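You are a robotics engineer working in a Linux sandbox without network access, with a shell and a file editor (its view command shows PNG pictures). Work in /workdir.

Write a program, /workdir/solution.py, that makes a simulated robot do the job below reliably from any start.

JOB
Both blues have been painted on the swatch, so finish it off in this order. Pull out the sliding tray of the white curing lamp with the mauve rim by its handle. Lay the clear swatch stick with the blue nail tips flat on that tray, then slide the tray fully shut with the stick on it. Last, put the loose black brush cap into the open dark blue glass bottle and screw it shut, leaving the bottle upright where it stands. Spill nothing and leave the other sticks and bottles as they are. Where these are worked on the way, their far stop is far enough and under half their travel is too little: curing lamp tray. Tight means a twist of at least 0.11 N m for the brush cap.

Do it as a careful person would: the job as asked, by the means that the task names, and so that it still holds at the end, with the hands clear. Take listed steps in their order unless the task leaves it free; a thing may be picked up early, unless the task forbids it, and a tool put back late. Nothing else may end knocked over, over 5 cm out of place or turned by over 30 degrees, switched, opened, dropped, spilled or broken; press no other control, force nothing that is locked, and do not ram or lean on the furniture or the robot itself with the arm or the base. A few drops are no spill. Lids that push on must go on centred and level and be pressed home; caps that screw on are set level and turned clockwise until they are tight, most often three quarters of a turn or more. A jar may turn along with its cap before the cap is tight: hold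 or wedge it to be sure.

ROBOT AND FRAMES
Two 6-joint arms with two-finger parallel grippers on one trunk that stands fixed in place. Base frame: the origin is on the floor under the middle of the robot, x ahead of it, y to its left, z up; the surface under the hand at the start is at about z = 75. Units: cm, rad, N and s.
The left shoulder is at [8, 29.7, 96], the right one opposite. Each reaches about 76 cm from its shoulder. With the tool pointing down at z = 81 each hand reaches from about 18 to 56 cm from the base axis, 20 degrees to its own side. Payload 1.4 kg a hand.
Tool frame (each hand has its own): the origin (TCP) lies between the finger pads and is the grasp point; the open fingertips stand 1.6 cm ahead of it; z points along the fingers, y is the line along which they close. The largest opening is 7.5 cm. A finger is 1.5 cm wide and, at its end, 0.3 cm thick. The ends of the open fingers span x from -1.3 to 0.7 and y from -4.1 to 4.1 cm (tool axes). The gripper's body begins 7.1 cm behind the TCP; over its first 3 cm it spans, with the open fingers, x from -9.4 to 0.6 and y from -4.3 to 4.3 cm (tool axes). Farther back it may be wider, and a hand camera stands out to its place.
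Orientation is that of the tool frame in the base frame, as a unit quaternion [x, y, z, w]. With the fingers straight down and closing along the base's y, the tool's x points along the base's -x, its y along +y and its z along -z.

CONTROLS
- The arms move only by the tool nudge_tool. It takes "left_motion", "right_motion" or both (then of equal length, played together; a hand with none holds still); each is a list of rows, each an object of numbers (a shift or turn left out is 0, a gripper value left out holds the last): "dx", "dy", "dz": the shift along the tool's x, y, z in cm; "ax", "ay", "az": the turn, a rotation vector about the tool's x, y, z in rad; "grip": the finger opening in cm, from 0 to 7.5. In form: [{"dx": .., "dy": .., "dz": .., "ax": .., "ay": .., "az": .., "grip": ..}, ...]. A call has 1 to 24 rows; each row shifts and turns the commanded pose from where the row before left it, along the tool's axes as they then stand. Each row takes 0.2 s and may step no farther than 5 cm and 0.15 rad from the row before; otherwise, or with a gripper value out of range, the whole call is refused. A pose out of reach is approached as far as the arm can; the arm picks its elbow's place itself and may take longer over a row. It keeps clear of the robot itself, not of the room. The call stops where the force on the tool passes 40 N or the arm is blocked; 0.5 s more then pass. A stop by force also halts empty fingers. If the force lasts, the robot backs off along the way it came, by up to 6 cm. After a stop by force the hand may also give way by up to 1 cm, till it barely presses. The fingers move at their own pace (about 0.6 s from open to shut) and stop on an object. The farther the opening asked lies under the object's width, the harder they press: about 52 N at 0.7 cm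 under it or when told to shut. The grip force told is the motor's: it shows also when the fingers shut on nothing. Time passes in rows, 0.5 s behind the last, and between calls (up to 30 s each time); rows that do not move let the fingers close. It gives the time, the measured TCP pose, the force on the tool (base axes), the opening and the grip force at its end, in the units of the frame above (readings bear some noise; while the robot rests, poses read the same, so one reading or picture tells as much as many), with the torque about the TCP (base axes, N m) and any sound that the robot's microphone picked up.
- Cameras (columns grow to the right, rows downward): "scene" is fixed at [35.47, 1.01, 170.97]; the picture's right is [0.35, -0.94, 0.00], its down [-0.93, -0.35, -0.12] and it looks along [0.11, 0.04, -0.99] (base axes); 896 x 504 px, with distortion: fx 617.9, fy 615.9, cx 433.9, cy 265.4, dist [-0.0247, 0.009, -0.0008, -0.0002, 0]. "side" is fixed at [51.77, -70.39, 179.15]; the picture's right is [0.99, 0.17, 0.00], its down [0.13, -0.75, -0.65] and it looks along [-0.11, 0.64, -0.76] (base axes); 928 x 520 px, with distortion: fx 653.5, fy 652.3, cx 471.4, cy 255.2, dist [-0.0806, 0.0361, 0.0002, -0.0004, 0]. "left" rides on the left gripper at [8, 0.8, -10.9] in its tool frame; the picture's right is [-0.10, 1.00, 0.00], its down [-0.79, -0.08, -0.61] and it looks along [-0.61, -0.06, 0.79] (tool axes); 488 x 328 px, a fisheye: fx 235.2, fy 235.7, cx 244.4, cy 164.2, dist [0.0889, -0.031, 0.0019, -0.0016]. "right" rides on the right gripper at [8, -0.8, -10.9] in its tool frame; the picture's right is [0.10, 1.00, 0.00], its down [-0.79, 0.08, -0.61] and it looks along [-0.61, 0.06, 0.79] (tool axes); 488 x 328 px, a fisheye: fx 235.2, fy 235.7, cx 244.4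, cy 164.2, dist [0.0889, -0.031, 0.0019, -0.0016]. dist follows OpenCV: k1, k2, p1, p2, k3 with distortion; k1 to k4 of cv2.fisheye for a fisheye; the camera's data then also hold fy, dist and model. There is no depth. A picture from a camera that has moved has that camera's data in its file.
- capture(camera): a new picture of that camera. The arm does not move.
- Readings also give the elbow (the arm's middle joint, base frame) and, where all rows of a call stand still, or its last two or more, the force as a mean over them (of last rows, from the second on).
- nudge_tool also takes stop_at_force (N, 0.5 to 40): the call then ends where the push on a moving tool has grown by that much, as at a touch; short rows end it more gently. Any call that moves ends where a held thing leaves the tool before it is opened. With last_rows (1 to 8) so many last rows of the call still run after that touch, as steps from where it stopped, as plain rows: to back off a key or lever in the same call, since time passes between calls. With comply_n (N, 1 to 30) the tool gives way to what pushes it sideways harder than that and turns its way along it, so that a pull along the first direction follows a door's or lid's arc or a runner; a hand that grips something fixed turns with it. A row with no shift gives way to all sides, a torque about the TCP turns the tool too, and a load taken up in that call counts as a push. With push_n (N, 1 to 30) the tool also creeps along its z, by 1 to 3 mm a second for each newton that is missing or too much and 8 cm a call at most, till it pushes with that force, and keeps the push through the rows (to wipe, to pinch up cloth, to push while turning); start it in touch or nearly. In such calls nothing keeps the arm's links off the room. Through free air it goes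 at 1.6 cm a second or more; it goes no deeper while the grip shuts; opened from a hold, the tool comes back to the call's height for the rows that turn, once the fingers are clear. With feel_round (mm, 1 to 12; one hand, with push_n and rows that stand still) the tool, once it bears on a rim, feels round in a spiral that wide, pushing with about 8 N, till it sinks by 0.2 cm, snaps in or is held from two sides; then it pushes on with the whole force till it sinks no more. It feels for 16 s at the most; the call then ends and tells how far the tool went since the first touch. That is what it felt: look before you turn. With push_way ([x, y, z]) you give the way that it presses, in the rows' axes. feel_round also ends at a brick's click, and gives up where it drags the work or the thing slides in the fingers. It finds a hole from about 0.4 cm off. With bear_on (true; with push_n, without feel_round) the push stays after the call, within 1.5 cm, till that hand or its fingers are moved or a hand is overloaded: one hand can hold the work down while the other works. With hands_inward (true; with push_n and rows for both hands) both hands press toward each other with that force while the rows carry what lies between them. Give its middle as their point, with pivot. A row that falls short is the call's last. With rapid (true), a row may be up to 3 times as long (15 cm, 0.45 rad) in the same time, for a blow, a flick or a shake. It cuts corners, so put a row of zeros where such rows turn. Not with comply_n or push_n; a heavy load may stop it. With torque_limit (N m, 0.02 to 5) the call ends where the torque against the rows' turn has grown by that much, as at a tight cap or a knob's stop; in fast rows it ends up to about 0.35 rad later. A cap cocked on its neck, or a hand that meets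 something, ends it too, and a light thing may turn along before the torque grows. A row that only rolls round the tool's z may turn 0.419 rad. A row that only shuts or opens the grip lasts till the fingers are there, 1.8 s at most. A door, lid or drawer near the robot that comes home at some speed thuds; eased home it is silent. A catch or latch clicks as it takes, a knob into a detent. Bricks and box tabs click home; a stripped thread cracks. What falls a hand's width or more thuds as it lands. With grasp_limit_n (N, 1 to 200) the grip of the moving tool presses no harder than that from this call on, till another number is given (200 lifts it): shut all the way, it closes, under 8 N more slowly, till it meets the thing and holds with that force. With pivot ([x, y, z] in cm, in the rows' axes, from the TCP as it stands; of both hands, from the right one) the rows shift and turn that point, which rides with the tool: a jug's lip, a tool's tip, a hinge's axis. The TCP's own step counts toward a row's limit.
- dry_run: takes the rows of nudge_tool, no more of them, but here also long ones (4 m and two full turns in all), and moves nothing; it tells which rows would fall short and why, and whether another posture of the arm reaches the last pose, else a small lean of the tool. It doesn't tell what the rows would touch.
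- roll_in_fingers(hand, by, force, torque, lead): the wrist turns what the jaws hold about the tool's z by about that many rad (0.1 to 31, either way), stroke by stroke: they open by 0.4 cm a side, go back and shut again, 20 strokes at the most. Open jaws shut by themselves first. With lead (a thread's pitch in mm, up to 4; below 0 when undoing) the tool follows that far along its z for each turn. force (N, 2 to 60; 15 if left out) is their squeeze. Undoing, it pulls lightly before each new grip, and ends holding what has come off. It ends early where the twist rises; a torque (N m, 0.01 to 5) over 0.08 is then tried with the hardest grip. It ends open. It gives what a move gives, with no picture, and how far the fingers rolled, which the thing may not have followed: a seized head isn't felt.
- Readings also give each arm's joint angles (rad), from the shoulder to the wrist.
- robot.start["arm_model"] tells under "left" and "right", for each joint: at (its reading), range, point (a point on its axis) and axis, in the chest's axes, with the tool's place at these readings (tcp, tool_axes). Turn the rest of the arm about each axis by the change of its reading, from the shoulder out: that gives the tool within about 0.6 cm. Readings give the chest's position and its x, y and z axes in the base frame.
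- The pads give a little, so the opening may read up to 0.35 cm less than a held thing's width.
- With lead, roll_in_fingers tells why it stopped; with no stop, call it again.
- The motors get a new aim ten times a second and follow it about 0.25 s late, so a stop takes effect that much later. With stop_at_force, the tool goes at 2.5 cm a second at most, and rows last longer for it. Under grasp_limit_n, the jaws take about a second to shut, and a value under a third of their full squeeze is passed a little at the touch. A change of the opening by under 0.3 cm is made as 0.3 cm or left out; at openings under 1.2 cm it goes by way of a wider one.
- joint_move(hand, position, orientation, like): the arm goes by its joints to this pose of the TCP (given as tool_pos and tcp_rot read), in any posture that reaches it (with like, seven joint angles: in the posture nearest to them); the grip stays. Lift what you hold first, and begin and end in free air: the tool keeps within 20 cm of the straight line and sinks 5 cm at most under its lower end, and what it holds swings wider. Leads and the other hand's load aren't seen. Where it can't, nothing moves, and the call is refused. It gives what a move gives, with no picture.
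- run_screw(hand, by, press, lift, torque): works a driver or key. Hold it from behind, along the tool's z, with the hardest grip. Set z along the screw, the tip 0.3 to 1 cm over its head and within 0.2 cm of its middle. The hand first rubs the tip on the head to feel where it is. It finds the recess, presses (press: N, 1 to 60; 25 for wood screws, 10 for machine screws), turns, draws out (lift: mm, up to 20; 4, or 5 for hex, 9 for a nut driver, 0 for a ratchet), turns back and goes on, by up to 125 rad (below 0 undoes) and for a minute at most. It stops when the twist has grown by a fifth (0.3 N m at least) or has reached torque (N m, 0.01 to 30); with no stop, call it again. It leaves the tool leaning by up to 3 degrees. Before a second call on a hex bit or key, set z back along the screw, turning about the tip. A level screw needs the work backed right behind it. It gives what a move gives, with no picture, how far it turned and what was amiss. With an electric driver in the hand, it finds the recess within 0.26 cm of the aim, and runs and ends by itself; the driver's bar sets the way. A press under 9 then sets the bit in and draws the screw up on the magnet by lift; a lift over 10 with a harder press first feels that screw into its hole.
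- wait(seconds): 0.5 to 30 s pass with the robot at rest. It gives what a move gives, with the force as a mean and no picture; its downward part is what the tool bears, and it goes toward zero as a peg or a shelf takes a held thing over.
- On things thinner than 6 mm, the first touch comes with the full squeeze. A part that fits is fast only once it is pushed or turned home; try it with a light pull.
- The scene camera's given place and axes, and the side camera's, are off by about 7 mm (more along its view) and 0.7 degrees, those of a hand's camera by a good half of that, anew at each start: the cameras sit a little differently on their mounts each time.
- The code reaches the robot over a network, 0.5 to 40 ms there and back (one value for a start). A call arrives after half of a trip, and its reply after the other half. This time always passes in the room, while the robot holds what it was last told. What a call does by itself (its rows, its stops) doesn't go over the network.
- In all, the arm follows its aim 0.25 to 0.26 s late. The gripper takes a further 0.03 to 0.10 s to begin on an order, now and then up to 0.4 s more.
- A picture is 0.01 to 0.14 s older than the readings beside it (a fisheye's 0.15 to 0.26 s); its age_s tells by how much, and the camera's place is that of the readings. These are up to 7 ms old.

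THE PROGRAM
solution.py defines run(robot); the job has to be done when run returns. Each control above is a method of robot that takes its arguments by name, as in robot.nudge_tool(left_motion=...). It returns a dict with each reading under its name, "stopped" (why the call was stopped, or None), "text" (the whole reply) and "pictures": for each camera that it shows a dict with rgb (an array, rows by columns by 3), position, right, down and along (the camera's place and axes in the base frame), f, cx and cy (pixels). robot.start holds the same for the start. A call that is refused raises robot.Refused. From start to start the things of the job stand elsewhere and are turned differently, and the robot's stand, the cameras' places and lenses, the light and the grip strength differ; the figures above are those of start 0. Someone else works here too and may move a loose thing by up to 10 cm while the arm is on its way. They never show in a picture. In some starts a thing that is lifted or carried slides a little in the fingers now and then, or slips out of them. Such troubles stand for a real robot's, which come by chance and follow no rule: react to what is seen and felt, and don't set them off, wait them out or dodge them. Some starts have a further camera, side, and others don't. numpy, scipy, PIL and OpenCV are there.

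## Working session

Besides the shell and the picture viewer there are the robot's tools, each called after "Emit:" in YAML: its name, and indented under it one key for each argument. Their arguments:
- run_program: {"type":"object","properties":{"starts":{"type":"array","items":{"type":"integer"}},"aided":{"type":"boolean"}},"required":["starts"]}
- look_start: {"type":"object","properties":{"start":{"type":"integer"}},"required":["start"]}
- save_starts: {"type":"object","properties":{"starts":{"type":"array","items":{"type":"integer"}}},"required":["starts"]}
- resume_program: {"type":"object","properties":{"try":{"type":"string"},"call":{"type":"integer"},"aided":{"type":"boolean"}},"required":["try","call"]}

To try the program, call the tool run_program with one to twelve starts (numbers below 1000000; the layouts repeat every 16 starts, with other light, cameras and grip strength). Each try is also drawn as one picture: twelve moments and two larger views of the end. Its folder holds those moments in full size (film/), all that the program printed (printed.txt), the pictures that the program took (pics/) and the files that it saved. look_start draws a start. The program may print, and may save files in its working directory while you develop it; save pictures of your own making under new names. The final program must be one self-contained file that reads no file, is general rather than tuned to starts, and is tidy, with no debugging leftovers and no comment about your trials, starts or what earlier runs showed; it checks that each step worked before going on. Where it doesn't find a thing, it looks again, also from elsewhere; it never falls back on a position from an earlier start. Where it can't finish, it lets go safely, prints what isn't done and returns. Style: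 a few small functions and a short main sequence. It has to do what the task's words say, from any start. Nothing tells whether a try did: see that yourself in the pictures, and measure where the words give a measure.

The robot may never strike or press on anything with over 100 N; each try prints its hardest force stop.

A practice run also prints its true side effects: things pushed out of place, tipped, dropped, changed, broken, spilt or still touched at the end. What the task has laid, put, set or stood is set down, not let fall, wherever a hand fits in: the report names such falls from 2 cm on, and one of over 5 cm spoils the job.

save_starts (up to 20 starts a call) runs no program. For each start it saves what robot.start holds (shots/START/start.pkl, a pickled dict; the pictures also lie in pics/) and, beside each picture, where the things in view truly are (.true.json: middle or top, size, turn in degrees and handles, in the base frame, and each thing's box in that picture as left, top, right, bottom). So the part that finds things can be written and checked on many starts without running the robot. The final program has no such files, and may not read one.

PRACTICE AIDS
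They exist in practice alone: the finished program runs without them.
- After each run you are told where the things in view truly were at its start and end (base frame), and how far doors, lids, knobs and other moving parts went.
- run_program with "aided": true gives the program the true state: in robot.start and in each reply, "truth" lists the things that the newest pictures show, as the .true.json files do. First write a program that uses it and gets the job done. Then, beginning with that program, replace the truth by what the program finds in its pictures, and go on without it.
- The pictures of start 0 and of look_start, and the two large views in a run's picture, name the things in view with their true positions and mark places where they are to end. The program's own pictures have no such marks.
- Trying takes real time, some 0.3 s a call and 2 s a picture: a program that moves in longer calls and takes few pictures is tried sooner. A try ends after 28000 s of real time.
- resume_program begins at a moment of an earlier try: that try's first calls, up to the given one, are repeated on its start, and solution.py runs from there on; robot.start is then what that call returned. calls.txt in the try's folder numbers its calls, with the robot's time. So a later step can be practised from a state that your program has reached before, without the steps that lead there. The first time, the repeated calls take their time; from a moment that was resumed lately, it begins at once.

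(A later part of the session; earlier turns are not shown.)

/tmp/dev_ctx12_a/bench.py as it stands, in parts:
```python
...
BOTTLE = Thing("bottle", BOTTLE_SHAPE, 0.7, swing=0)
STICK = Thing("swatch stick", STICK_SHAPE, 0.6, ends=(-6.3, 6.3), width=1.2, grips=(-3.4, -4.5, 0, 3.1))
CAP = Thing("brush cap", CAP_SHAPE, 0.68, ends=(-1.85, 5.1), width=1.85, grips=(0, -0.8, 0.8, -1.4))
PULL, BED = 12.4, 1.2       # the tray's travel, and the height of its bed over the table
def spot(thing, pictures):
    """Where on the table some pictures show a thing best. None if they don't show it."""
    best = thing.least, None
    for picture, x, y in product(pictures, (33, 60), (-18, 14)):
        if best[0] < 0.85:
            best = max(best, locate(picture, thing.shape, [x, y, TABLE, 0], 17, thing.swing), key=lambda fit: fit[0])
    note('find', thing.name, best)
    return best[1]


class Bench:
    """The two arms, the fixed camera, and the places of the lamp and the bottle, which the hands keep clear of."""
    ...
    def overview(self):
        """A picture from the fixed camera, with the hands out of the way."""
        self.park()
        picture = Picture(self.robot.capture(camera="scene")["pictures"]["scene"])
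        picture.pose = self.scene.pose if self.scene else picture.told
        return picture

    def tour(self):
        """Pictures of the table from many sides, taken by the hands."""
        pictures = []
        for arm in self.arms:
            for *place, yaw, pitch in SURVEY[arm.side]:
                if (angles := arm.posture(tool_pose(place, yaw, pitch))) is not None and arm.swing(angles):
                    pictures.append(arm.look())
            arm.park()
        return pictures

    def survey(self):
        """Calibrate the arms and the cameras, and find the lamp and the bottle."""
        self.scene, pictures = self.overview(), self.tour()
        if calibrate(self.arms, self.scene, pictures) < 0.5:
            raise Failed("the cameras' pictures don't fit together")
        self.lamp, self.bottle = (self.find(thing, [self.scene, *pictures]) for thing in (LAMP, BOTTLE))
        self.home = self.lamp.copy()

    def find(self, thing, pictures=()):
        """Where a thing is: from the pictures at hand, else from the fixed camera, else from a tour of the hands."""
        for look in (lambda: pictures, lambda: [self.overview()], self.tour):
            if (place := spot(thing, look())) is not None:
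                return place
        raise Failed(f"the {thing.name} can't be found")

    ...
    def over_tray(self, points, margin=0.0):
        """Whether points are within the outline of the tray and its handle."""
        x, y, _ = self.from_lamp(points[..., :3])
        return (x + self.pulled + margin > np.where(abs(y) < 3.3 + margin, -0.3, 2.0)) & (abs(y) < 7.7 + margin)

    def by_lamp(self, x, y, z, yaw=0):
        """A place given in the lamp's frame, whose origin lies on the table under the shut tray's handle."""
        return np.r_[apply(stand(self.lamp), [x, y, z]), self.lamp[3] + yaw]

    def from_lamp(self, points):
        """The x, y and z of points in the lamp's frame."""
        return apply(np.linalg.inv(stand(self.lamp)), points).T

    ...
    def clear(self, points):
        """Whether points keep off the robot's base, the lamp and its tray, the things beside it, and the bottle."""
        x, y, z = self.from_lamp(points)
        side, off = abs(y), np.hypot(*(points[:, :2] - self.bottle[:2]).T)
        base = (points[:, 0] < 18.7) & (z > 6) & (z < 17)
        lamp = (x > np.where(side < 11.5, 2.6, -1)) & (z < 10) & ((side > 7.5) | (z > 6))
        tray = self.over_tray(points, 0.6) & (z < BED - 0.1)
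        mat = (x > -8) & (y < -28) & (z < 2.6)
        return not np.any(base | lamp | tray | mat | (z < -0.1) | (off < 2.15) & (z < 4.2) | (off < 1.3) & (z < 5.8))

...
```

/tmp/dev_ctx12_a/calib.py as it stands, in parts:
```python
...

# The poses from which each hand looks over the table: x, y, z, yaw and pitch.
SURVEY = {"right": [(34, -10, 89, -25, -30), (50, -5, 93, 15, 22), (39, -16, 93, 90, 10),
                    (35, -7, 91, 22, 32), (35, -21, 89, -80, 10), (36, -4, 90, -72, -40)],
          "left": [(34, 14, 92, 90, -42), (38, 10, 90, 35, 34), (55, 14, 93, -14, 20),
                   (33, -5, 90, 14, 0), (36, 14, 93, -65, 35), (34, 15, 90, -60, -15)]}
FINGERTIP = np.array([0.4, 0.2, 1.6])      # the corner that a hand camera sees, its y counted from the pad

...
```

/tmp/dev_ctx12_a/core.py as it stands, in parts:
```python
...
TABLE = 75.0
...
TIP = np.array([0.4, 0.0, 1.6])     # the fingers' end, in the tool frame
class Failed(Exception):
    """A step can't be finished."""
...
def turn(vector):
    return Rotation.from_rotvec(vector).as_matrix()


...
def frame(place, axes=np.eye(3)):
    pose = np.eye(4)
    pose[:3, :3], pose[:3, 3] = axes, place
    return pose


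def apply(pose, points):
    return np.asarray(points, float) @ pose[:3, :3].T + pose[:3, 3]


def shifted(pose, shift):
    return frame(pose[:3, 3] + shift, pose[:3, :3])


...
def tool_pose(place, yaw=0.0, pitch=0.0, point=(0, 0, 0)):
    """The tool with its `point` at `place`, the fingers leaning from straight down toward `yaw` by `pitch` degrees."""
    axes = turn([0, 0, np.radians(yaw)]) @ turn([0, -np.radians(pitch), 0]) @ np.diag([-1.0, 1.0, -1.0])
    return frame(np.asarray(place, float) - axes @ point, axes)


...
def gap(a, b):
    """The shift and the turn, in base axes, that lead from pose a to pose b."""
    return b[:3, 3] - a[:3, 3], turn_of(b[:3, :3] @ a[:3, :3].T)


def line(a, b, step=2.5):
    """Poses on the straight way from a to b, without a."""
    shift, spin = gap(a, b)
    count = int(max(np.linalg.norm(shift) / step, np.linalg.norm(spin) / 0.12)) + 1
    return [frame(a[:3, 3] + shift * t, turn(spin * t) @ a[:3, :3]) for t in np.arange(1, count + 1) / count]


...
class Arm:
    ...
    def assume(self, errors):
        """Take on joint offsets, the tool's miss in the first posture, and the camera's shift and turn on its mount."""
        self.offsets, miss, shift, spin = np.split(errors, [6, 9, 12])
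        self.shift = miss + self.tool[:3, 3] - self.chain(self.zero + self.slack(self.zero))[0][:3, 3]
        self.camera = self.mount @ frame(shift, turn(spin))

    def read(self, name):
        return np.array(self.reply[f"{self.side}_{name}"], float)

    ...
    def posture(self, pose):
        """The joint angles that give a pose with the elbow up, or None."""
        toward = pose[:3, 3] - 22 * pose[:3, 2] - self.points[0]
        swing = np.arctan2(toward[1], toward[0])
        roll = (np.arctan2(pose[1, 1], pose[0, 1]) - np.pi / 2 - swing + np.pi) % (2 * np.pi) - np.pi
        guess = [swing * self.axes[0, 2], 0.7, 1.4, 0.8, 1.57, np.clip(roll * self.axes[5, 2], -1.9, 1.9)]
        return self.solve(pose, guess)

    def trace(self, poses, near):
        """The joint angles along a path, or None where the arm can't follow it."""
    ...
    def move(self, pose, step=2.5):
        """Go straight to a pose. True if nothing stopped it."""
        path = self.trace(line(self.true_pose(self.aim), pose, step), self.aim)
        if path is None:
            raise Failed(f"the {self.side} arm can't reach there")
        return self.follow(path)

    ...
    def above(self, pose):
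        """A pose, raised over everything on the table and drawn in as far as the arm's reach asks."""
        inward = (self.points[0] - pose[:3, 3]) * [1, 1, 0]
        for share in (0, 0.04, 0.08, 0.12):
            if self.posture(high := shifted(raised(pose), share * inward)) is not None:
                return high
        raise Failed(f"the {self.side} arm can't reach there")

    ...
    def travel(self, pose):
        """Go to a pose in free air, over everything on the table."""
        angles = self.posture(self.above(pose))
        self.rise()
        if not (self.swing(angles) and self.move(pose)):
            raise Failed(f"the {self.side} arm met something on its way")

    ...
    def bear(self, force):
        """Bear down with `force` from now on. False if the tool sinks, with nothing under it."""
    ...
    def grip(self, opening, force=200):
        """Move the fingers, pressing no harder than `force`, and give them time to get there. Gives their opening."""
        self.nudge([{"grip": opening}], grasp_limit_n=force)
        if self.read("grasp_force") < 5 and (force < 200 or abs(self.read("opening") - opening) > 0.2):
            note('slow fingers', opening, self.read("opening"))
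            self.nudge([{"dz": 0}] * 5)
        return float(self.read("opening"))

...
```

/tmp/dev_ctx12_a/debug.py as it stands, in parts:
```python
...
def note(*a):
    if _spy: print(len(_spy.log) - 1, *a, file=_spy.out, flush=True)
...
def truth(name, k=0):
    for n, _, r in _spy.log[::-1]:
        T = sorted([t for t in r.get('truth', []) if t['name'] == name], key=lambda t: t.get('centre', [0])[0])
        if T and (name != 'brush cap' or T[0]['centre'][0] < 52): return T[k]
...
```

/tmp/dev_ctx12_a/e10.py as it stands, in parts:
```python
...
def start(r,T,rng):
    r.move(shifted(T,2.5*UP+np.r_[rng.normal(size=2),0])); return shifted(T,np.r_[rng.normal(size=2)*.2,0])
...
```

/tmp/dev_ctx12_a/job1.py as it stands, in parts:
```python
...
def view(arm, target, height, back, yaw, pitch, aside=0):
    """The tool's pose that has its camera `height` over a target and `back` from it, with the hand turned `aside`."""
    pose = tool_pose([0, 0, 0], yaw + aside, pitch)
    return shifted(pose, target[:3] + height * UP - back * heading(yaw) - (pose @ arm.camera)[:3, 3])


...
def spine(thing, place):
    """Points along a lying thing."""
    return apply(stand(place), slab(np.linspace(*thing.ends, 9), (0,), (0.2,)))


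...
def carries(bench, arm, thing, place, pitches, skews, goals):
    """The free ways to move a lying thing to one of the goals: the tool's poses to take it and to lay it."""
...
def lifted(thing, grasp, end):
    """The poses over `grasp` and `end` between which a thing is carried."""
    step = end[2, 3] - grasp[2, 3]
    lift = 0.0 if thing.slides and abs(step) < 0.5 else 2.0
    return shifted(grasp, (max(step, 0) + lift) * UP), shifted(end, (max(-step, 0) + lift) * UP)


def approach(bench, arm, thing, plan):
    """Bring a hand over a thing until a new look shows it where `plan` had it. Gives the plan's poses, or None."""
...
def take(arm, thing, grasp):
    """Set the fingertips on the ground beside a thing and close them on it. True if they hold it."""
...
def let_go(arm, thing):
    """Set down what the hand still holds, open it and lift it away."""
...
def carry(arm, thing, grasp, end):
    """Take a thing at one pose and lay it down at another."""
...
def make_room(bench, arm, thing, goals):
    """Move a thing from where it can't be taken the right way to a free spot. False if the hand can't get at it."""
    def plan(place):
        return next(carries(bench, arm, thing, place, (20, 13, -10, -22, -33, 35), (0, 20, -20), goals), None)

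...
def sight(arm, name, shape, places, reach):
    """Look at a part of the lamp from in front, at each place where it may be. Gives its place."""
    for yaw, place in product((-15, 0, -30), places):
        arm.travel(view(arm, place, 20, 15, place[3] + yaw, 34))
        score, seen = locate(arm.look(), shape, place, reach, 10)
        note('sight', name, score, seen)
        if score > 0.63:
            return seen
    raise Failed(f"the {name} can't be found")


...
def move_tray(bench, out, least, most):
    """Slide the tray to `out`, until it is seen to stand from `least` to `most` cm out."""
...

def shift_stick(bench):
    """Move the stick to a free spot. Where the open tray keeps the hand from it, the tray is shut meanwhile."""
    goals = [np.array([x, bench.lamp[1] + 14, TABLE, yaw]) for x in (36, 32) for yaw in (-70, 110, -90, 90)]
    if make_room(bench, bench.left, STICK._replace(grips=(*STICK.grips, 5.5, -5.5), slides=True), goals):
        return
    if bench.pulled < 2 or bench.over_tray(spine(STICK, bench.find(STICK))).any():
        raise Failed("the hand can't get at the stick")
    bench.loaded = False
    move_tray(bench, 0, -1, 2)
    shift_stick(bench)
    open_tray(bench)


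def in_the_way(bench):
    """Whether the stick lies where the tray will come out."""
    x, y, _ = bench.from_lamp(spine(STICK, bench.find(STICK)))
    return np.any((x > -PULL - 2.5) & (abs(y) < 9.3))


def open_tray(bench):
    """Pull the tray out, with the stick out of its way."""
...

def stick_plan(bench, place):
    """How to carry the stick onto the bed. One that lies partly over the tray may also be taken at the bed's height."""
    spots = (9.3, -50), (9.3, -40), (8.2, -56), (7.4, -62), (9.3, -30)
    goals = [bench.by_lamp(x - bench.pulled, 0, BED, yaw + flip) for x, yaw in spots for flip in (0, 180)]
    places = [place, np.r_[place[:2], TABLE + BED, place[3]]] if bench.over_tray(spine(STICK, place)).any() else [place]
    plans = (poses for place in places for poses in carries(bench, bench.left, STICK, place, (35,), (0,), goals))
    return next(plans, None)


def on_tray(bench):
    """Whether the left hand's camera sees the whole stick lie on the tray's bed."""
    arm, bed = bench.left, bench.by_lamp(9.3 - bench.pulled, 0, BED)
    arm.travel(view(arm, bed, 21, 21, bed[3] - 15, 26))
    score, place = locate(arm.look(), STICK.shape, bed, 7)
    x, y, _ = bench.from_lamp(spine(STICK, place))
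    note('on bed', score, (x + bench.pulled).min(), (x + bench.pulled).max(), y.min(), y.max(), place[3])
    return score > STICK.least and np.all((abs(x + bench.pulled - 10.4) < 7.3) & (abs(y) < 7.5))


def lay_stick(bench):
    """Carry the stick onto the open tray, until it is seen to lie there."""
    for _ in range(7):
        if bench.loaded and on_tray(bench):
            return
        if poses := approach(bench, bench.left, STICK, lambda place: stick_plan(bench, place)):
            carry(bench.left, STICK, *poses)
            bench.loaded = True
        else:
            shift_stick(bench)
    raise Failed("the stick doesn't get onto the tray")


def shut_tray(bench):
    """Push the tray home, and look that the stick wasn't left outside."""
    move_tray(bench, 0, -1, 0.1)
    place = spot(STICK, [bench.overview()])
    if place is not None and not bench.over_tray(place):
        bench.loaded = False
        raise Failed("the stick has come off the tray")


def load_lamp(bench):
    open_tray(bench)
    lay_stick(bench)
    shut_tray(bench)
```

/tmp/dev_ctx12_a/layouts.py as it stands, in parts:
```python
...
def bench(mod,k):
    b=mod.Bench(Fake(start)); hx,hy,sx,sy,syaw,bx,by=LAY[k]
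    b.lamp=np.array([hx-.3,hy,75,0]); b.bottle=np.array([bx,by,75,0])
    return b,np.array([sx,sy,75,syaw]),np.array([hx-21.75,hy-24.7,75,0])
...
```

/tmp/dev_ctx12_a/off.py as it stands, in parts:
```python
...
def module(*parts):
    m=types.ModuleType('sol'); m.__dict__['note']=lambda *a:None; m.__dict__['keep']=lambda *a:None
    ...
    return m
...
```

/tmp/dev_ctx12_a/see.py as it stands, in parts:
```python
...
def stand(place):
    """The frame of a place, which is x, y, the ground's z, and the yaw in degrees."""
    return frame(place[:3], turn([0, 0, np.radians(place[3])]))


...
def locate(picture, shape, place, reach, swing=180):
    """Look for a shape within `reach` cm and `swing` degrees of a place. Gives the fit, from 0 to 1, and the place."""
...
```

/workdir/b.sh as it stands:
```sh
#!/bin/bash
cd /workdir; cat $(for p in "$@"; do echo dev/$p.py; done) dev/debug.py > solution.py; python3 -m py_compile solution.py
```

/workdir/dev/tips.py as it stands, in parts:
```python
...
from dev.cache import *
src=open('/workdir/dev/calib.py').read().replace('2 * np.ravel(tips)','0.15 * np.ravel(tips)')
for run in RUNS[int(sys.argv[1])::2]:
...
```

```bash
cd /workdir && python3 - <<'E'
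import re
def sub(f,a,b):
    s=open(f).read(); assert s.count(a)==1,(f,a,s.count(a)); open(f,'w').write(s.replace(a,b))
B,J,C='dev/bench.py','dev/job1.py','dev/calib.py'
sub(C,'''# The poses from which each hand looks over the table: x, y, z, yaw and pitch.''','''# The poses from which each hand looks over the middle of the table, and over its ends: x, y, z, yaw and pitch.''')
sub(C,'''FINGERTIP =''','''ENDS = {"right": [(36, -30, 95, -90, 0), (33, -33, 94, 0, -15)], "left": [(36, 30, 95, 90, 0), (33, 33, 94, 0, -15)]}
FINGERTIP =''')
sub(B,'product(pictures, (33, 60), (-18, 14))','product(pictures, (33, 60), (0, 32, -32))')
sub(B,'''    def tour(self):
        """Pictures of the table from many sides, taken by the hands."""''','''    def tour(self, views):
        """Pictures of the table, taken by the hands."""''')
sub(B,'in SURVEY[arm.side]:','in views[arm.side]:')
sub(B,'self.overview(), self.tour()','self.overview(), self.tour(SURVEY)')
sub(B,'''else from a tour of the hands."""
        for look in (lambda: pictures, lambda: [self.overview()], self.tour):''','''else from tours of the hands."""
        for look in (lambda: pictures, lambda: [self.overview()], lambda: self.tour(SURVEY), lambda: self.tour(ENDS)):''')
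sub(B,'tray = self.over_tray(points, 0.6) & (z < BED - 0.1)','tray = self.over_tray(points, 0.6) & (z > 0.3) & (z < BED - 0.1)')
s=open(J).read()
i,j=s.index('def shift_stick'),s.index('def in_the_way')
s=s[:i]+'''def shift_stick(bench):
    """Move the stick to a free spot. Where the open tray keeps it from there, the tray is shut first."""
    goals = [np.array([x, bench.lamp[1] + 14, TABLE, yaw]) for x in (36, 32) for yaw in (-70, 110, -90, 90)]
    before = spine(STICK, bench.find(STICK))
    make_room(bench, bench.left, STICK._replace(grips=(*STICK.grips, 5.5, -5.5), slides=True), goals)
    if np.linalg.norm(spine(STICK, bench.find(STICK)) - before, axis=1).max() > 3:
        return
    if bench.pulled < 2:
        raise Failed("the hand can't get at the stick")
    move_tray(bench, 0, -1, 2)
    shift_stick(bench)


'''+s[j:]
i,j=s.index('def stick_plan'),s.index('def on_tray')
s=s[:i]+'''def stick_plan(bench, place):
    """How to carry the stick onto the bed. None if it can't be taken so, or would catch under the tray when lifted."""
    if place[2] == TABLE and bench.over_tray(spine(STICK, place), 0.6).any():
        return None
    spots = (9.3, -50), (9.3, -40), (8.2, -56), (7.4, -62), (9.3, -30)
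    goals = [bench.by_lamp(x - bench.pulled, 0, BED, yaw + flip) for x, yaw in spots for flip in (0, 180)]
    return next(carries(bench, bench.left, STICK, place, (35,), (0,), goals), None)


'''+s[j:]
i,j=s.index('def lay_stick'),s.index('def shut_tray')
s=s[:i]+'''def lay_stick(bench):
    """Open the tray and carry the stick onto it, until it is seen to lie there."""
    for _ in range(6):
        open_tray(bench)
        if not bench.loaded:
            if not (poses := approach(bench, bench.left, STICK, lambda place: stick_plan(bench, place))):
                shift_stick(bench)
                continue
            carry(bench.left, STICK, *poses)
        bench.loaded = on_tray(bench)
        if bench.loaded:
            return
    raise Failed("the stick doesn't get onto the tray")


'''+s[j:]
s=s.replace('''def load_lamp(bench):
    open_tray(bench)
''','''def load_lamp(bench):
''')
open(J,'w').write(s)
E
cat > /tmp/reach.py <<'E'
import sys; sys.path.insert(0,'/workdir')
from dev.layouts import *
mod=module('core','calib','see','bench','job1'); m=mod
for k in (1,0,2):
  for back in (0,1,2,3,4,5,6):
    b,_,_=bench(mod,k); b.lamp[0]+=back; b.home=b.lamp.copy(); a=b.left; o=[]
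    def ok(arm,P):
        try: return int(arm.trace(m.line(arm.above(P),P),arm.posture(arm.above(P))) is not None)
        except m.Failed: return 0
    o.append(('sight',[ok(a,m.view(a,b.lamp,20,15,y,34)) for y in (-15,0,-30)]))
    at=lambda x,z=0:m.tool_pose(m.apply(m.stand(b.lamp),[x+.7,0,z+.5]),0,41,m.TIP)
    o.append(('handle',[int(a.posture(at(x)) is not None) for x in (0,1)]))
    o.append(('hold',[ok(b.right,m.shifted(m.tool_pose(b.by_lamp(5.2,-6.4,9.2)[:3],y,69,m.TIP),2*m.UP)) for y in (62,55,48,40)]))
    b.pulled=12; o.append(('lay',int(m.stick_plan(b,np.array([36,b.lamp[1]+14,75,-70.])) is not None)))
    print(k,back,o)
E
python3 /tmp/reach.py
```

```text
1 0 [('sight', [1, 0, 1]), ('handle', [1, 1]), ('hold', [1, 1, 1, 1]), ('lay', 1)]
1 1 [('sight', [1, 0, 1]), ('handle', [1, 1]), ('hold', [1, 1, 1, 1]), ('lay', 1)]
1 2 [('sight', [0, 0, 0]), ('handle', [1, 1]), ('hold', [1, 1, 1, 1]), ('lay', 1)]
1 3 [('sight', [0, 0, 0]), ('handle', [1, 1]), ('hold', [1, 1, 1, 1]), ('lay', 1)]
1 4 [('sight', [0, 0, 0]), ('handle', [1, 0]), ('hold', [1, 1, 1, 1]), ('lay', 1)]
1 5 [('sight', [0, 0, 0]), ('handle', [0, 0]), ('hold', [0, 1, 1, 1]), ('lay', 1)]
1 6 [('sight', [0, 0, 0]), ('handle', [0, 0]), ('hold', [0, 0, 1, 1]), ('lay', 1)]
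0 0 [('sight', [1, 1, 1]), ('handle', [1, 1]), ('hold', [1, 1, 1, 1]), ('lay', 1)]
0 1 [('sight', [1, 1, 1]), ('handle', [1, 1]), ('hold', [1, 1, 1, 1]), ('lay', 1)]
0 2 [('sight', [1, 1, 1]), ('handle', [1, 1]), ('hold', [0, 1, 1, 1]), ('lay', 1)]
0 3 [('sight', [1, 1, 1]), ('handle', [1, 1]), ('hold', [0, 0, 1, 1]), ('lay', 1)]
0 4 [('sight', [1, 1, 1]), ('handle', [1, 1]), ('hold', [0, 0, 0, 1]), ('lay', 1)]
0 5 [('sight', [1, 0, 1]), ('handle', [1, 1]), ('hold', [0, 0, 0, 0]), ('lay', 1)]
0 6 [('sight', [0, 0, 0]), ('handle', [1, 1]), ('hold', [0, 0, 0, 0]), ('lay', 1)]
2 0 [('sight', [1, 1, 1]), ('handle', [1, 1]), ('hold', [1, 1, 1, 1]), ('lay', 1)]
2 1 [('sight', [1, 1, 1]), ('handle', [1, 1]), ('hold', [1, 1, 1, 1]), ('lay', 1)]
2 2 [('sight', [1, 1, 1]), ('handle', [1, 1]), ('hold', [1, 1, 1, 1]), ('lay', 1)]
2 3 [('sight', [1, 0, 1]), ('handle', [1, 1]), ('hold', [0, 1, 1, 1]), ('lay', 1)]
2 4 [('sight', [0, 0, 0]), ('handle', [1, 1]), ('hold', [0, 1, 1, 1]), ('lay', 1)]
2 5 [('sight', [0, 0, 0]), ('handle', [1, 1]), ('hold', [0, 0, 1, 1]), ('lay', 1)]
2 6 [('sight', [0, 0, 0]), ('handle', [1, 0]), ('hold', [0, 0, 0, 1]), ('lay', 1)]
```

```bash
cd /workdir && python3 - <<'E'
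def sub(f,a,b):
    s=open(f).read(); assert s.count(a)==1,(f,a,s.count(a)); open(f,'w').write(s.replace(a,b))
sub('dev/job1.py','''        arm.travel(view(arm, place, 20, 15, place[3] + yaw, 34))
''','''        poses = [view(arm, place, 20, back, place[3] + yaw, 34) for back in (15, 18, 21)]
        arm.travel(next((pose for pose in poses if arm.posture(pose) is not None), poses[-1]))
''')
E
cat > dev/mc_drop.py <<'E'
import sys,re; sys.path.insert(0,'/workdir')
from dev.layouts import *
mod=module('core','calib','see','bench','job1')
seed=int(sys.argv[1]); rng=np.random.default_rng(seed)
def fake_approach(b,arm,thing,plan):
    P=plan(b.place); b.res+=(yp(P[0]) if P else '-')+' '
    if P: b.place=np.array([36,20,75,0.])
    return P
mod.approach=fake_approach; mod.carry=lambda *a:None
def mt(b,out,*a):
    b.pulled=-0.2; b.res+='SHUT '
    if b.place[2]>75: b.place=b.place+[12,0,0,0]
mod.move_tray=mt
cnt={}
for n in range(int(sys.argv[2])):
    k=rng.integers(16); b,place,_=bench(mod,k)
    for a in b.arms: a.assume(rng.normal(size=15)*a.SPREAD*.7)
    b.pulled=rng.uniform(11.2,12.3); b.res=''
    x,y,_=b.from_lamp(mod.spine(mod.STICK,place)); inway=np.any((x>-14.9)&(abs(y)<9.3))
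    P=None if inway else mod.stick_plan(b,place)
    if P is None:
        place=np.array([36,b.lamp[1]+14,75,-70.]); P=mod.stick_plan(b,place)
    t=rng.uniform(.2,1); sh,sp=mod.gap(*P); T=mod.frame(P[0][:3,3]+sh*t,mod.turn(sp*t)@P[0][:3,:3])@np.linalg.inv(P[0])@mod.stand(place)
    p=np.array([*(T[:2,3]+rng.normal(size=2)*1.2),75,np.degrees(np.arctan2(T[1,0],T[0,0]))+rng.normal()*12])
    p[2]+=1.2*b.over_tray(p); b.place=p; b.find=lambda *a:np.r_[b.place[:2],75,b.place[3]]
    x,y,_=b.from_lamp(mod.spine(mod.STICK,p)); over=bool(b.over_tray(p)); pulled=b.pulled
    if np.all((abs(x + b.pulled - 10.4) < 7.3) & (abs(y) < 7.5)): res='onbed'
    elif not mod.in_the_way(b) and mod.stick_plan(b,p): res='direct'
    else:
        try: mod.shift_stick(b); res='shut' if 'SHUT' in b.res else 'shift'
        except mod.Failed: res='FAIL'
    cnt[res,over]=cnt.get((res,over),0)+1
    if res in('FAIL','shut'): print(k,res,b.res,np.round([x[4]+pulled,y[4],p[3]],1),flush=True)
print(cnt)
E
(python3 dev/mc_drop.py 0 150 > /tmp/w0 & python3 dev/mc_drop.py 1 150 > /tmp/w1; wait); cat /tmp/w0 /tmp/w1
```

```text
{('shift', False): 65, ('onbed', True): 14, ('shift', True): 52, ('direct', False): 19}
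{('onbed', True): 19, ('shift', True): 54, ('shift', False): 57, ('direct', False): 20}
```

```bash
cd /workdir && ./b.sh core calib see bench job1 job2 main
```

```text
(no output)
```

Emit:
run_program:
  starts: [303,305]
  aided: true

```text
start 303: the program ran to its end; ended at 711 s after 612 calls; force stops 0; side effects: none; picture: runs/048_start303/film.png
truly, at the start (base frame, cm): curing lamp tray middle [65.7, 9.5, 76.2], slid to 0.0 (shut 0.0, open 12.5); blue swatch stick middle [39.5, 5.4, 75.2], turned 152.0 degrees; curing lamp bed top [67.0, 9.5, 76.2], turned -90.0 degrees; blue polish bottle middle [42.4, -20.7, 77.6], turned -96.0 degrees; brush cap middle [36.7, -15.2, 75.9], turned -90.0 degrees; practice tip stick middle [46.3, 35.3, 75.2], turned -90.0 degrees; thirty second button middle [62.5, 13.1, 84.3], slid to -0.0 (shut 0.0, open 0.2); practice tip stick middle [49.4, 35.2, 75.2], turned -92.0 degrees; sixty second button middle [62.5, 9.5, 84.3], slid to -0.0 (shut 0.0, open 0.2); practice tip stick middle [52.5, 34.0, 75.2], turned -89.0 degrees; ninety-nine second button middle [62.5, 5.9, 84.3], slid to -0.0 (shut 0.0, open 0.2); dryer fan middle [62.6, 32.5, 83.2], turned to -0.0 degrees (shut 0.0, open 360.0); nail dryer middle [63.0, 32.5, 79.9], turned -90.0 degrees; yellow swatch stick middle [54.5, -7.4, 75.3], turned 179.0 degrees; gel curing lamp middle [68.0, 9.5, 79.6], turned -90.0 degrees; dryer switch middle [67.4, 26.7, 76.8], turned to -12.0 degrees (shut -12.0, open 12.0)
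truly, at the end (base frame, cm): curing lamp tray middle [65.2, 9.9, 76.2], slid to 0.0 (shut 0.0, open 12.5); blue swatch stick middle [63.9, 10.1, 76.4], turned 118.0 degrees; blue polish bottle middle [42.4, -20.2, 77.6], turned -92.0 degrees; practice tip stick middle [46.3, 35.3, 75.2], turned -90.0 degrees; brush cap middle [42.4, -20.2, 79.2], turned -11.0 degrees; practice tip stick middle [49.4, 35.2, 75.2], turned -92.0 degrees; pink swatch stick middle [52.8, -42.2, 75.3], turned -179.0 degrees; orange swatch stick middle [53.2, -45.3, 75.3], turned 178.0 degrees; purple swatch stick middle [52.6, -48.5, 75.3], turned -178.0 degrees; practice tip stick middle [52.5, 34.0, 75.2], turned -89.0 degrees; brush cap middle [52.8, -27.4, 76.0], turned -47.0 degrees; green swatch stick middle [53.1, -31.3, 75.3], turned -177.0 degrees; lint-free wipe middle [50.6, -56.6, 75.0], its own corners [[47.2, -53.7, 75.0], [47.8, -59.9, 75.0], [54.0, -59.5, 75.0], [53.4, -53.3, 75.0]], 100% lying open; lint-free wipe middle [48.9, -64.1, 75.0], its own corners [[46.1, -60.6, 75.0], [45.5, -66.8, 75.1], [51.7, -67.6, 75.0], [52.3, -61.4, 75.1]], 100% lying open; dryer fan middle [62.6, 32.5, 83.2], turned to -0.0 degrees (shut 0.0, open 360.0); brush cap middle [63.1, -34.6, 79.3], turned -117.0 degrees
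truly, parts that move: curing lamp tray slides from 0 (shut) to 125 (open) mm: 0 at the start, 0 to 111.3 on the way, 0 at the end; thirty second button slides from 0 (shut) to 2 (open) mm: -0 at the start, -0 to -0 on the way, -0 at the end; sixty second button slides from 0 (shut) to 2 (open) mm: -0 at the start, -0 to -0 on the way, -0 at the end; ninety-nine second button slides from 0 (shut) to 2 (open) mm: -0 at the start, -0 to -0 on the way, -0 at the end; dryer fan turns from 0 (shut) to 360 (open) degrees: -0 at the start, -0 to -0 on the way, -0 at the end; dryer switch turns from -12 (shut) to 12 (open) degrees: -12 at the start, -12 to -12 on the way, -12 at the end
Done.

start 305: the program ran to its end; ended at 705 s after 587 calls; force stops 0; side effects: none; picture: runs/048_start305/film.png
truly, at the start (base frame, cm): curing lamp tray middle [70.7, 4.5, 76.2], slid to 0.0 (shut 0.0, open 12.5); blue swatch stick middle [30.8, 6.5, 75.2], turned -102.0 degrees; curing lamp bed top [72.0, 4.5, 76.2], turned -90.0 degrees; blue polish bottle middle [32.0, -10.4, 77.6], turned -91.0 degrees; brush cap middle [41.7, -20.2, 75.9], turned -90.0 degrees; practice tip stick middle [51.3, 30.3, 75.2], turned -90.0 degrees; practice tip stick middle [54.4, 30.2, 75.2], turned -92.0 degrees; thirty second button middle [67.5, 8.1, 84.3], slid to -0.0 (shut 0.0, open 0.2); sixty second button middle [67.5, 4.5, 84.3], slid to -0.0 (shut 0.0, open 0.2); practice tip stick middle [57.5, 29.0, 75.2], turned -89.0 degrees; ninety-nine second button middle [67.5, 0.9, 84.3], slid to -0.0 (shut 0.0, open 0.2); yellow swatch stick middle [59.5, -12.4, 75.3], turned 179.0 degrees; dryer fan middle [67.6, 27.5, 83.2], turned to -0.0 degrees (shut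 0.0, open 360.0); nail dryer middle [68.0, 27.5, 79.9], turned -90.0 degrees
truly, at the end (base frame, cm): curing lamp tray middle [70.7, 4.5, 76.2], slid to 0.01 (shut 0.0, open 12.5); blue swatch stick middle [71.5, 4.6, 76.4], turned -51.0 degrees; curing lamp bed top [72.0, 4.4, 76.2], turned -91.0 degrees; blue polish bottle middle [32.0, -10.4, 77.6], turned -89.0 degrees; practice tip stick middle [51.3, 30.3, 75.2], turned -90.0 degrees; brush cap middle [32.0, -10.4, 79.2], turned -14.0 degrees; brush cap middle [57.8, -32.4, 76.0], turned -47.0 degrees; practice tip stick middle [54.4, 30.2, 75.2], turned -92.0 degrees; pink swatch stick middle [57.8, -47.2, 75.3], turned -179.0 degrees; green swatch stick middle [58.1, -36.3, 75.3], turned -177.0 degrees; practice tip stick middle [57.5, 29.0, 75.2], turned -89.0 degrees; lint-free wipe middle [55.6, -61.6, 75.0], its own corners [[52.2, -58.7, 75.0], [52.8, -64.9, 75.0], [59.0, -64.5, 75.0], [58.4, -58.3, 75.0]], 100% lying open; spray bottle middle [61.6, 67.0, 100.5], turned -160.0 degrees; brush cap middle [68.1, -39.6, 79.3], turned -117.0 degrees; blue gel bottle middle [65.4, -33.9, 77.7], turned -4.0 degrees; lint-free wipe middle [53.9, -69.1, 75.0], its own corners [[51.1, -65.6, 75.0], [50.5, -71.8, 75.1], [56.7, -72.6, 75.0], [57.3, -66.4, 75.1]], 100% lying open
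truly, parts that move: curing lamp tray slides from 0 (shut) to 125 (open) mm: 0 at the start, 0 to 121 on the way, 0.1 at the end; thirty second button slides from 0 (shut) to 2 (open) mm: -0 at the start, -0 to -0 on the way, -0 at the end; sixty second button slides from 0 (shut) to 2 (open) mm: -0 at the start, -0 to -0 on the way, -0 at the end; ninety-nine second button slides from 0 (shut) to 2 (open) mm: -0 at the start, -0 to -0 on the way, -0 at the end; dryer fan turns from 0 (shut) to 360 (open) degrees: -0 at the start, -0 to -0 on the way, -0 at the end; dryer switch turns from -12 (shut) to 12 (open) degrees: -12 at the start, -12 to -12 on the way, -12 at the end
Done.
```

```bash
cd /workdir && for s in 303 305; do echo == $s; grep -v -E "glide|bear|settle|lower|LAMP|side|brush|wound|before|grip " runs/048_start$s/notes.txt | awk '/put the cap/{exit} {print}' | cut -c1-170; done; cat dev/calls.py; python3 dev/calls.py 048_start305 140 185
```

```text
== 303
0 STEP look over the bench
48 calib [-0.58  0.04 -1.95 -0.38 -0.33  0.42 -0.91  0.9  -0.22 -1.07  0.3  -1.39  0.81  0.54  0.15] [-0.92  0.34  0.01 -0.62 -0.14 -0.26  0.82 -0.9  -1.02 -0.23  1.05 -0
48 find lamp (0.8593950271606445, array([56.66,  9.44, 75.  ,  0.5 ]))
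48 find bottle (0.9169073700904846, array([ 42.5 , -20.79,  75.  ,   0.  ]))
48 STEP shut the stick into the lamp
48 find swatch stick (0.6, None)
53 find swatch stick (0.8723824620246887, array([ 39.54,   5.17,  75.  , 152.  ]))
53 find swatch stick (0.6, None)
58 find swatch stick (0.8719199299812317, array([ 39.54,   5.17,  75.  , 153.  ]))
58 find swatch stick (0.6, None)
63 find swatch stick (0.871606171131134, array([ 39.54,   5.17,  75.  , 153.  ]))
68 approach swatch stick 0.8761370778083801 [ 39.67   5.25  75.   152.  ] [ 39.54   5.17  75.   153.  ]
76 touch [ 0.18 -0.15  0.05] [-5.5  3.6  4.5]
77 took 1.12 26.1 [ 0.27 -0.37  0.03]
80 laid [37.94 20.38 75.  ] [-1.8 -0.8  5.9]
84 find swatch stick (0.6, None)
89 find swatch stick (0.8757990002632141, array([ 36.75,  23.33,  75.  , 110.  ]))
89 find swatch stick (0.6, None)
94 find swatch stick (0.875916063785553, array([ 36.75,  23.33,  75.  , 110.  ]))
98 sight lamp's rim 0.8075665831565857 [56.58  9.57 75.    1.  ]
102 sight tray's handle 0.7239764928817749 [56.79  9.61 75.    1.5 ]
102 pulled -0.21097511617718284
117 slow fingers 0 0.0
128 hold [61.98  3.26 83.86] [-0.04 -0.05 -0.34] [-3.6 -1.3  8.2]
155 held [61.99  3.3  83.88] [-1.9 -1.2  8. ]
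168 sight lamp's rim 0.8694027662277222 [55.2   9.65 75.    1.5 ]
172 sight tray's handle 0.7369510531425476 [44.34  9.58 75.    1.5 ]
172 pulled 10.853983482460672
172 find swatch stick (0.6, None)
177 find swatch stick (0.8759359121322632, array([ 36.75,  23.33,  75.  , 110.  ]))
182 approach swatch stick 0.8805293440818787 [ 37.04  23.45  75.   110.  ] [ 36.75  23.33  75.   110.  ]
190 touch [ 0.01 -0.03  0.02] [1.3 0.4 5. ]
191 took 1.16 25.1 [-0.23 -0.16  0.03]
199 laid [53.48  6.94 76.22] [-3.3  1.3  2.5]
207 on bed 0.8348616361618042 4.524967868900129 10.245248165618415 -5.393139616389755 5.833542588383677 118.5
211 sight lamp's rim 0.8499320149421692 [55.24  9.65 75.    1.5 ]
215 sight tray's handle 0.7472696304321289 [44.43  9.5  75.    2.  ]
215 pulled 10.809057628376038
230 slow fingers 0 0.0
241 hold [62.    3.31 83.92] [-0.07 -0.18 -0.28] [-7.3 -3.7  8.7]
262 KEY heard thud
266 held [61.98  3.37 83.92] [-2.8 -0.5  7.2]
279 sight lamp's rim 0.7967339158058167 [55.83  9.81 75.    1.  ]
283 sight tray's handle 0.6996630430221558 [56.12  9.93 75.    1.  ]
283 pulled -0.2920501203678266
288 find swatch stick (0.6, None)
== 305
0 STEP look over the bench
48 calib [-0.28 -0.01  0.46 -0.01  0.06  0.14  0.49  0.39 -0.79  0.11 -0.   -0.9  -0.7   0.99  0.07] [-0.22 -0.32  1.41 -0.56 -0.36  0.77 -0.53  0.03 -0.32 -0.1   1.27 -0
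48 find lamp (0.8697448968887329, array([61.67,  4.51, 75.  ,  0.  ]))
48 find bottle (0.9262552261352539, array([ 31.92, -10.33,  75.  ,   0.  ]))
48 STEP shut the stick into the lamp
48 find swatch stick (0.6, None)
53 find swatch stick (0.866111159324646, array([  30.83,    6.67,   75.  , -102.  ]))
57 sight lamp's rim 0.7812551259994507 [61.67  4.8  75.    0.5 ]
61 sight tray's handle 0.6984155774116516 [61.8   4.88 75.    0.  ]
61 pulled -0.12999999999999545
76 slow fingers 0 0.0
87 hold [66.79 -1.74 83.86] [-0.08 -0.14 -0.34] [-6.4 -1.9  8.5]
114 held [66.77 -1.6  83.92] [-0.8 -0.9  6.9]
127 sight lamp's rim 0.8638479113578796 [61.46  4.8  75.   -0.5 ]
131 sight tray's handle 0.7515292167663574 [49.56  4.83 75.    0.5 ]
131 pulled 11.898828581247033
131 find swatch stick (0.6, None)
136 find swatch stick (0.8659261465072632, array([  30.83,    6.67,   75.  , -102.  ]))
142 approach swatch stick 0.8645116090774536 [  30.71    6.42   75.   -102.5 ] [  30.83    6.67   75.   -102.  ]
150 touch [0.25 0.01 0.2 ] [-3.6  0.7  8.7]
151 took 0.89 1.6 [ 0.03 -0.01  0.19]
160 on bed 0.0 -4.060819209937817 8.539180790062185 -6.9386477129605835 -6.938647712960583 -179.5
160 find swatch stick (0.6, None)
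165 find swatch stick (0.8705742359161377, array([  34.46,   -0.25,   75.  , -102.  ]))
169 sight lamp's rim 0.87265545129776 [61.55  4.92 75.   -0.5 ]
173 sight tray's handle 0.7425895929336548 [49.53  4.81 75.    0.5 ]
173 pulled 12.018844335243195
173 find swatch stick (0.6, None)
178 find swatch stick (0.8707990646362305, array([  34.5 ,   -0.25,   75.  , -102.  ]))
184 approach swatch stick 0.8615285754203796 [  34.33   -0.54   75.   -102.  ] [  34.5    -0.25   75.   -102.  ]
192 touch [-0.07 -0.1   0.21] [ 0.4 -0.5  6.3]
193 took 1.15 26.1 [ 0.   -0.15  0.21]
202 laid [56.85  7.55 76.23] [-3.6  1.   4.1]
210 on bed 0.8743162155151367 5.290436535897371 13.389560417947763 -4.826429053069497 4.825730930229626 -49.5
214 sight lamp's rim 0.8635545969009399 [61.43  4.79 75.    0.  ]
218 sight tray's handle 0.7441275119781494 [49.54  4.79 75.    0.5 ]
218 pulled 11.888391644480368
233 slow fingers 0 0.04
244 hold [66.91 -1.72 83.82] [-0.01 -0.15 -0.38] [-2.6 -0.6  8.1]
270 held [66.96 -1.71 83.86] [-2.  -1.1  8. ]
283 sight lamp's rim 0.7771257758140564 [61.64  4.87 75.   -1.  ]
287 sight tray's handle 0.6852603554725647 [61.72  4.87 75.   -0.5 ]
287 pulled -0.079996953845132
292 find swatch stick (0.6, None)
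import sys; sys.path.insert(0,'/workdir')
from dev.layouts import *
def show(run,i0,i1):
    log=load(run)
    for i in range(i0,i1):
        n,k,r=log[i]
        rows=k.get('left_motion',[])
        s=[t for t in r.get('truth',[]) if t['name']=='blue swatch stick']
        print(i,n,len(rows),rows[0].get('grip','') if rows else '',{a:b for a,b in k.items() if 'motion' not in a},'t%.1f'%r['time'],r.get('left_tool_pos'),r.get('left_opening'),r.get('left_grasp_force'),(r.get('stopped') or '')[:60],r.get('heard'),(s[0]['centre'],s[0]['yaw'],s[0]['tilt']) if s else '')
show(sys.argv[1],int(sys.argv[2]),int(sys.argv[3]))
140 nudge_tool 1  {} t216.6 [32.09, 10.7, 87.68] 7.51 0.0  None ([30.8, 6.5, 75.2], -102.0, 0)
141 wait 0  {'seconds': 0.7} t217.8 [32.08, 10.7, 87.67] 7.51 0.0  None ([30.8, 6.5, 75.2], -102.0, 0)Traceback (most recent call last):
  File "/workdir/dev/calls.py", line 10, in <module>
    show(sys.argv[1],int(sys.argv[2]),int(sys.argv[3]))
    ~~~~^^^^^^^^^^^^^^^^^^^^^^^^^^^^^^^^^^^^^^^^^^^^^^^
  File "/workdir/dev/calls.py", line 9, in show
    print(i,n,len(rows),rows[0].get('grip','') if rows else '',{a:b for a,b in k.items() if 'motion' not in a},'t%.1f'%r['time'],r.get('left_tool_pos'),r.get('left_opening'),r.get('left_grasp_force'),(r.get('stopped') or '')[:60],r.get('heard'),(s[0]['centre'],s[0]['yaw'],s[0]['tilt']) if s else '')
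                                                                                                                       ~^^^^^^^^
KeyError: 'time'
```

```bash
cd /workdir && sed -i "s/'t%.1f'%r\['time'\]/'t%.1f'%r.get('time',0)/" dev/calls.py && cat > dev/e20.py <<'E'


def st(bench, tag):
    bench.overview(); t = truth('blue swatch stick'); T = truth('curing lamp tray')
    x, y, z = bench.from_lamp(np.array(t['centre']))
    note('STICK', tag, np.round([x + bench.pulled, y, z], 1), t['centre'], 'yaw', t['yaw'], 'tilt', t['tilt'], 'lamp', bench.lamp - bench.home)


def run(robot):
    bench = Bench(robot); bench.survey(); arm = bench.left
    rng = np.random.default_rng(int(robot.start['left_tool_pos'][0] * 100))
    pics = bench.tour(ENDS)
    for thing in (STICK, CAP, BOTTLE):
        note('ENDS', thing.name, [(round(s, 2), p[:2].round()) for s, p in sorted((locate(q, thing.shape, [x, y, TABLE, 0], 17, thing.swing) for q in pics for x in (33, 60) for y in (0, 32, -32)), key=lambda f: -f[0])[:5]])
    for n in range(5):
        try:
            bench.loaded = False
            for _ in range(4):
                open_tray(bench)
                if poses := approach(bench, arm, STICK, lambda place: stick_plan(bench, place)): break
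                shift_stick(bench)
            a, b = lifted(STICK, *poses)
            if take(arm, STICK, poses[0]):
                arm.bear(0); arm.move(a, 1.2)
                if n < 4:
                    want = rng.uniform(-4.5, 1.5)
                    path = line(a, b, 0.3); mid = np.linalg.inv(poses[0]) @ stand(bench.find.__self__.seen)
                    i = np.argmin([abs(bench.from_lamp((p @ mid)[:3, 3])[0] + bench.pulled - want) for p in path])
                    arm.move(shifted(path[i], np.r_[0, rng.normal() * 2, 0]), 1.2)
                    arm.grip(2.8)
                else:
                    arm.move(tool_pose([rng.uniform(28, 38), 41, 76.5], -70, 35, TIP), 1.2)
            let_go(arm, STICK)
            st(bench, 'dropped')
            bench.loaded = on_tray(bench)
            for k in range(2):
                try:
                    lay_stick(bench); break
                except Failed as e: note('FAILED', e)
            st(bench, 'end')
            goals = [np.array([rng.uniform(30, 38), rng.uniform(4, 22), TABLE, yaw]) for yaw in rng.uniform(-100, -40, 14)]
            goals += [g + [0, 0, 0, 180] for g in goals]
            if n < 4: make_room(bench, arm, STICK, goals)
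        except Failed as e: note('FAILED outer', e)


_lying = Bench.lying
def lying(self, thing):
    self.seen = _lying(self, thing); return self.seen
Bench.lying = lying
E
./b.sh core calib see bench job1 job2 e20
```

```text
(no output)
```

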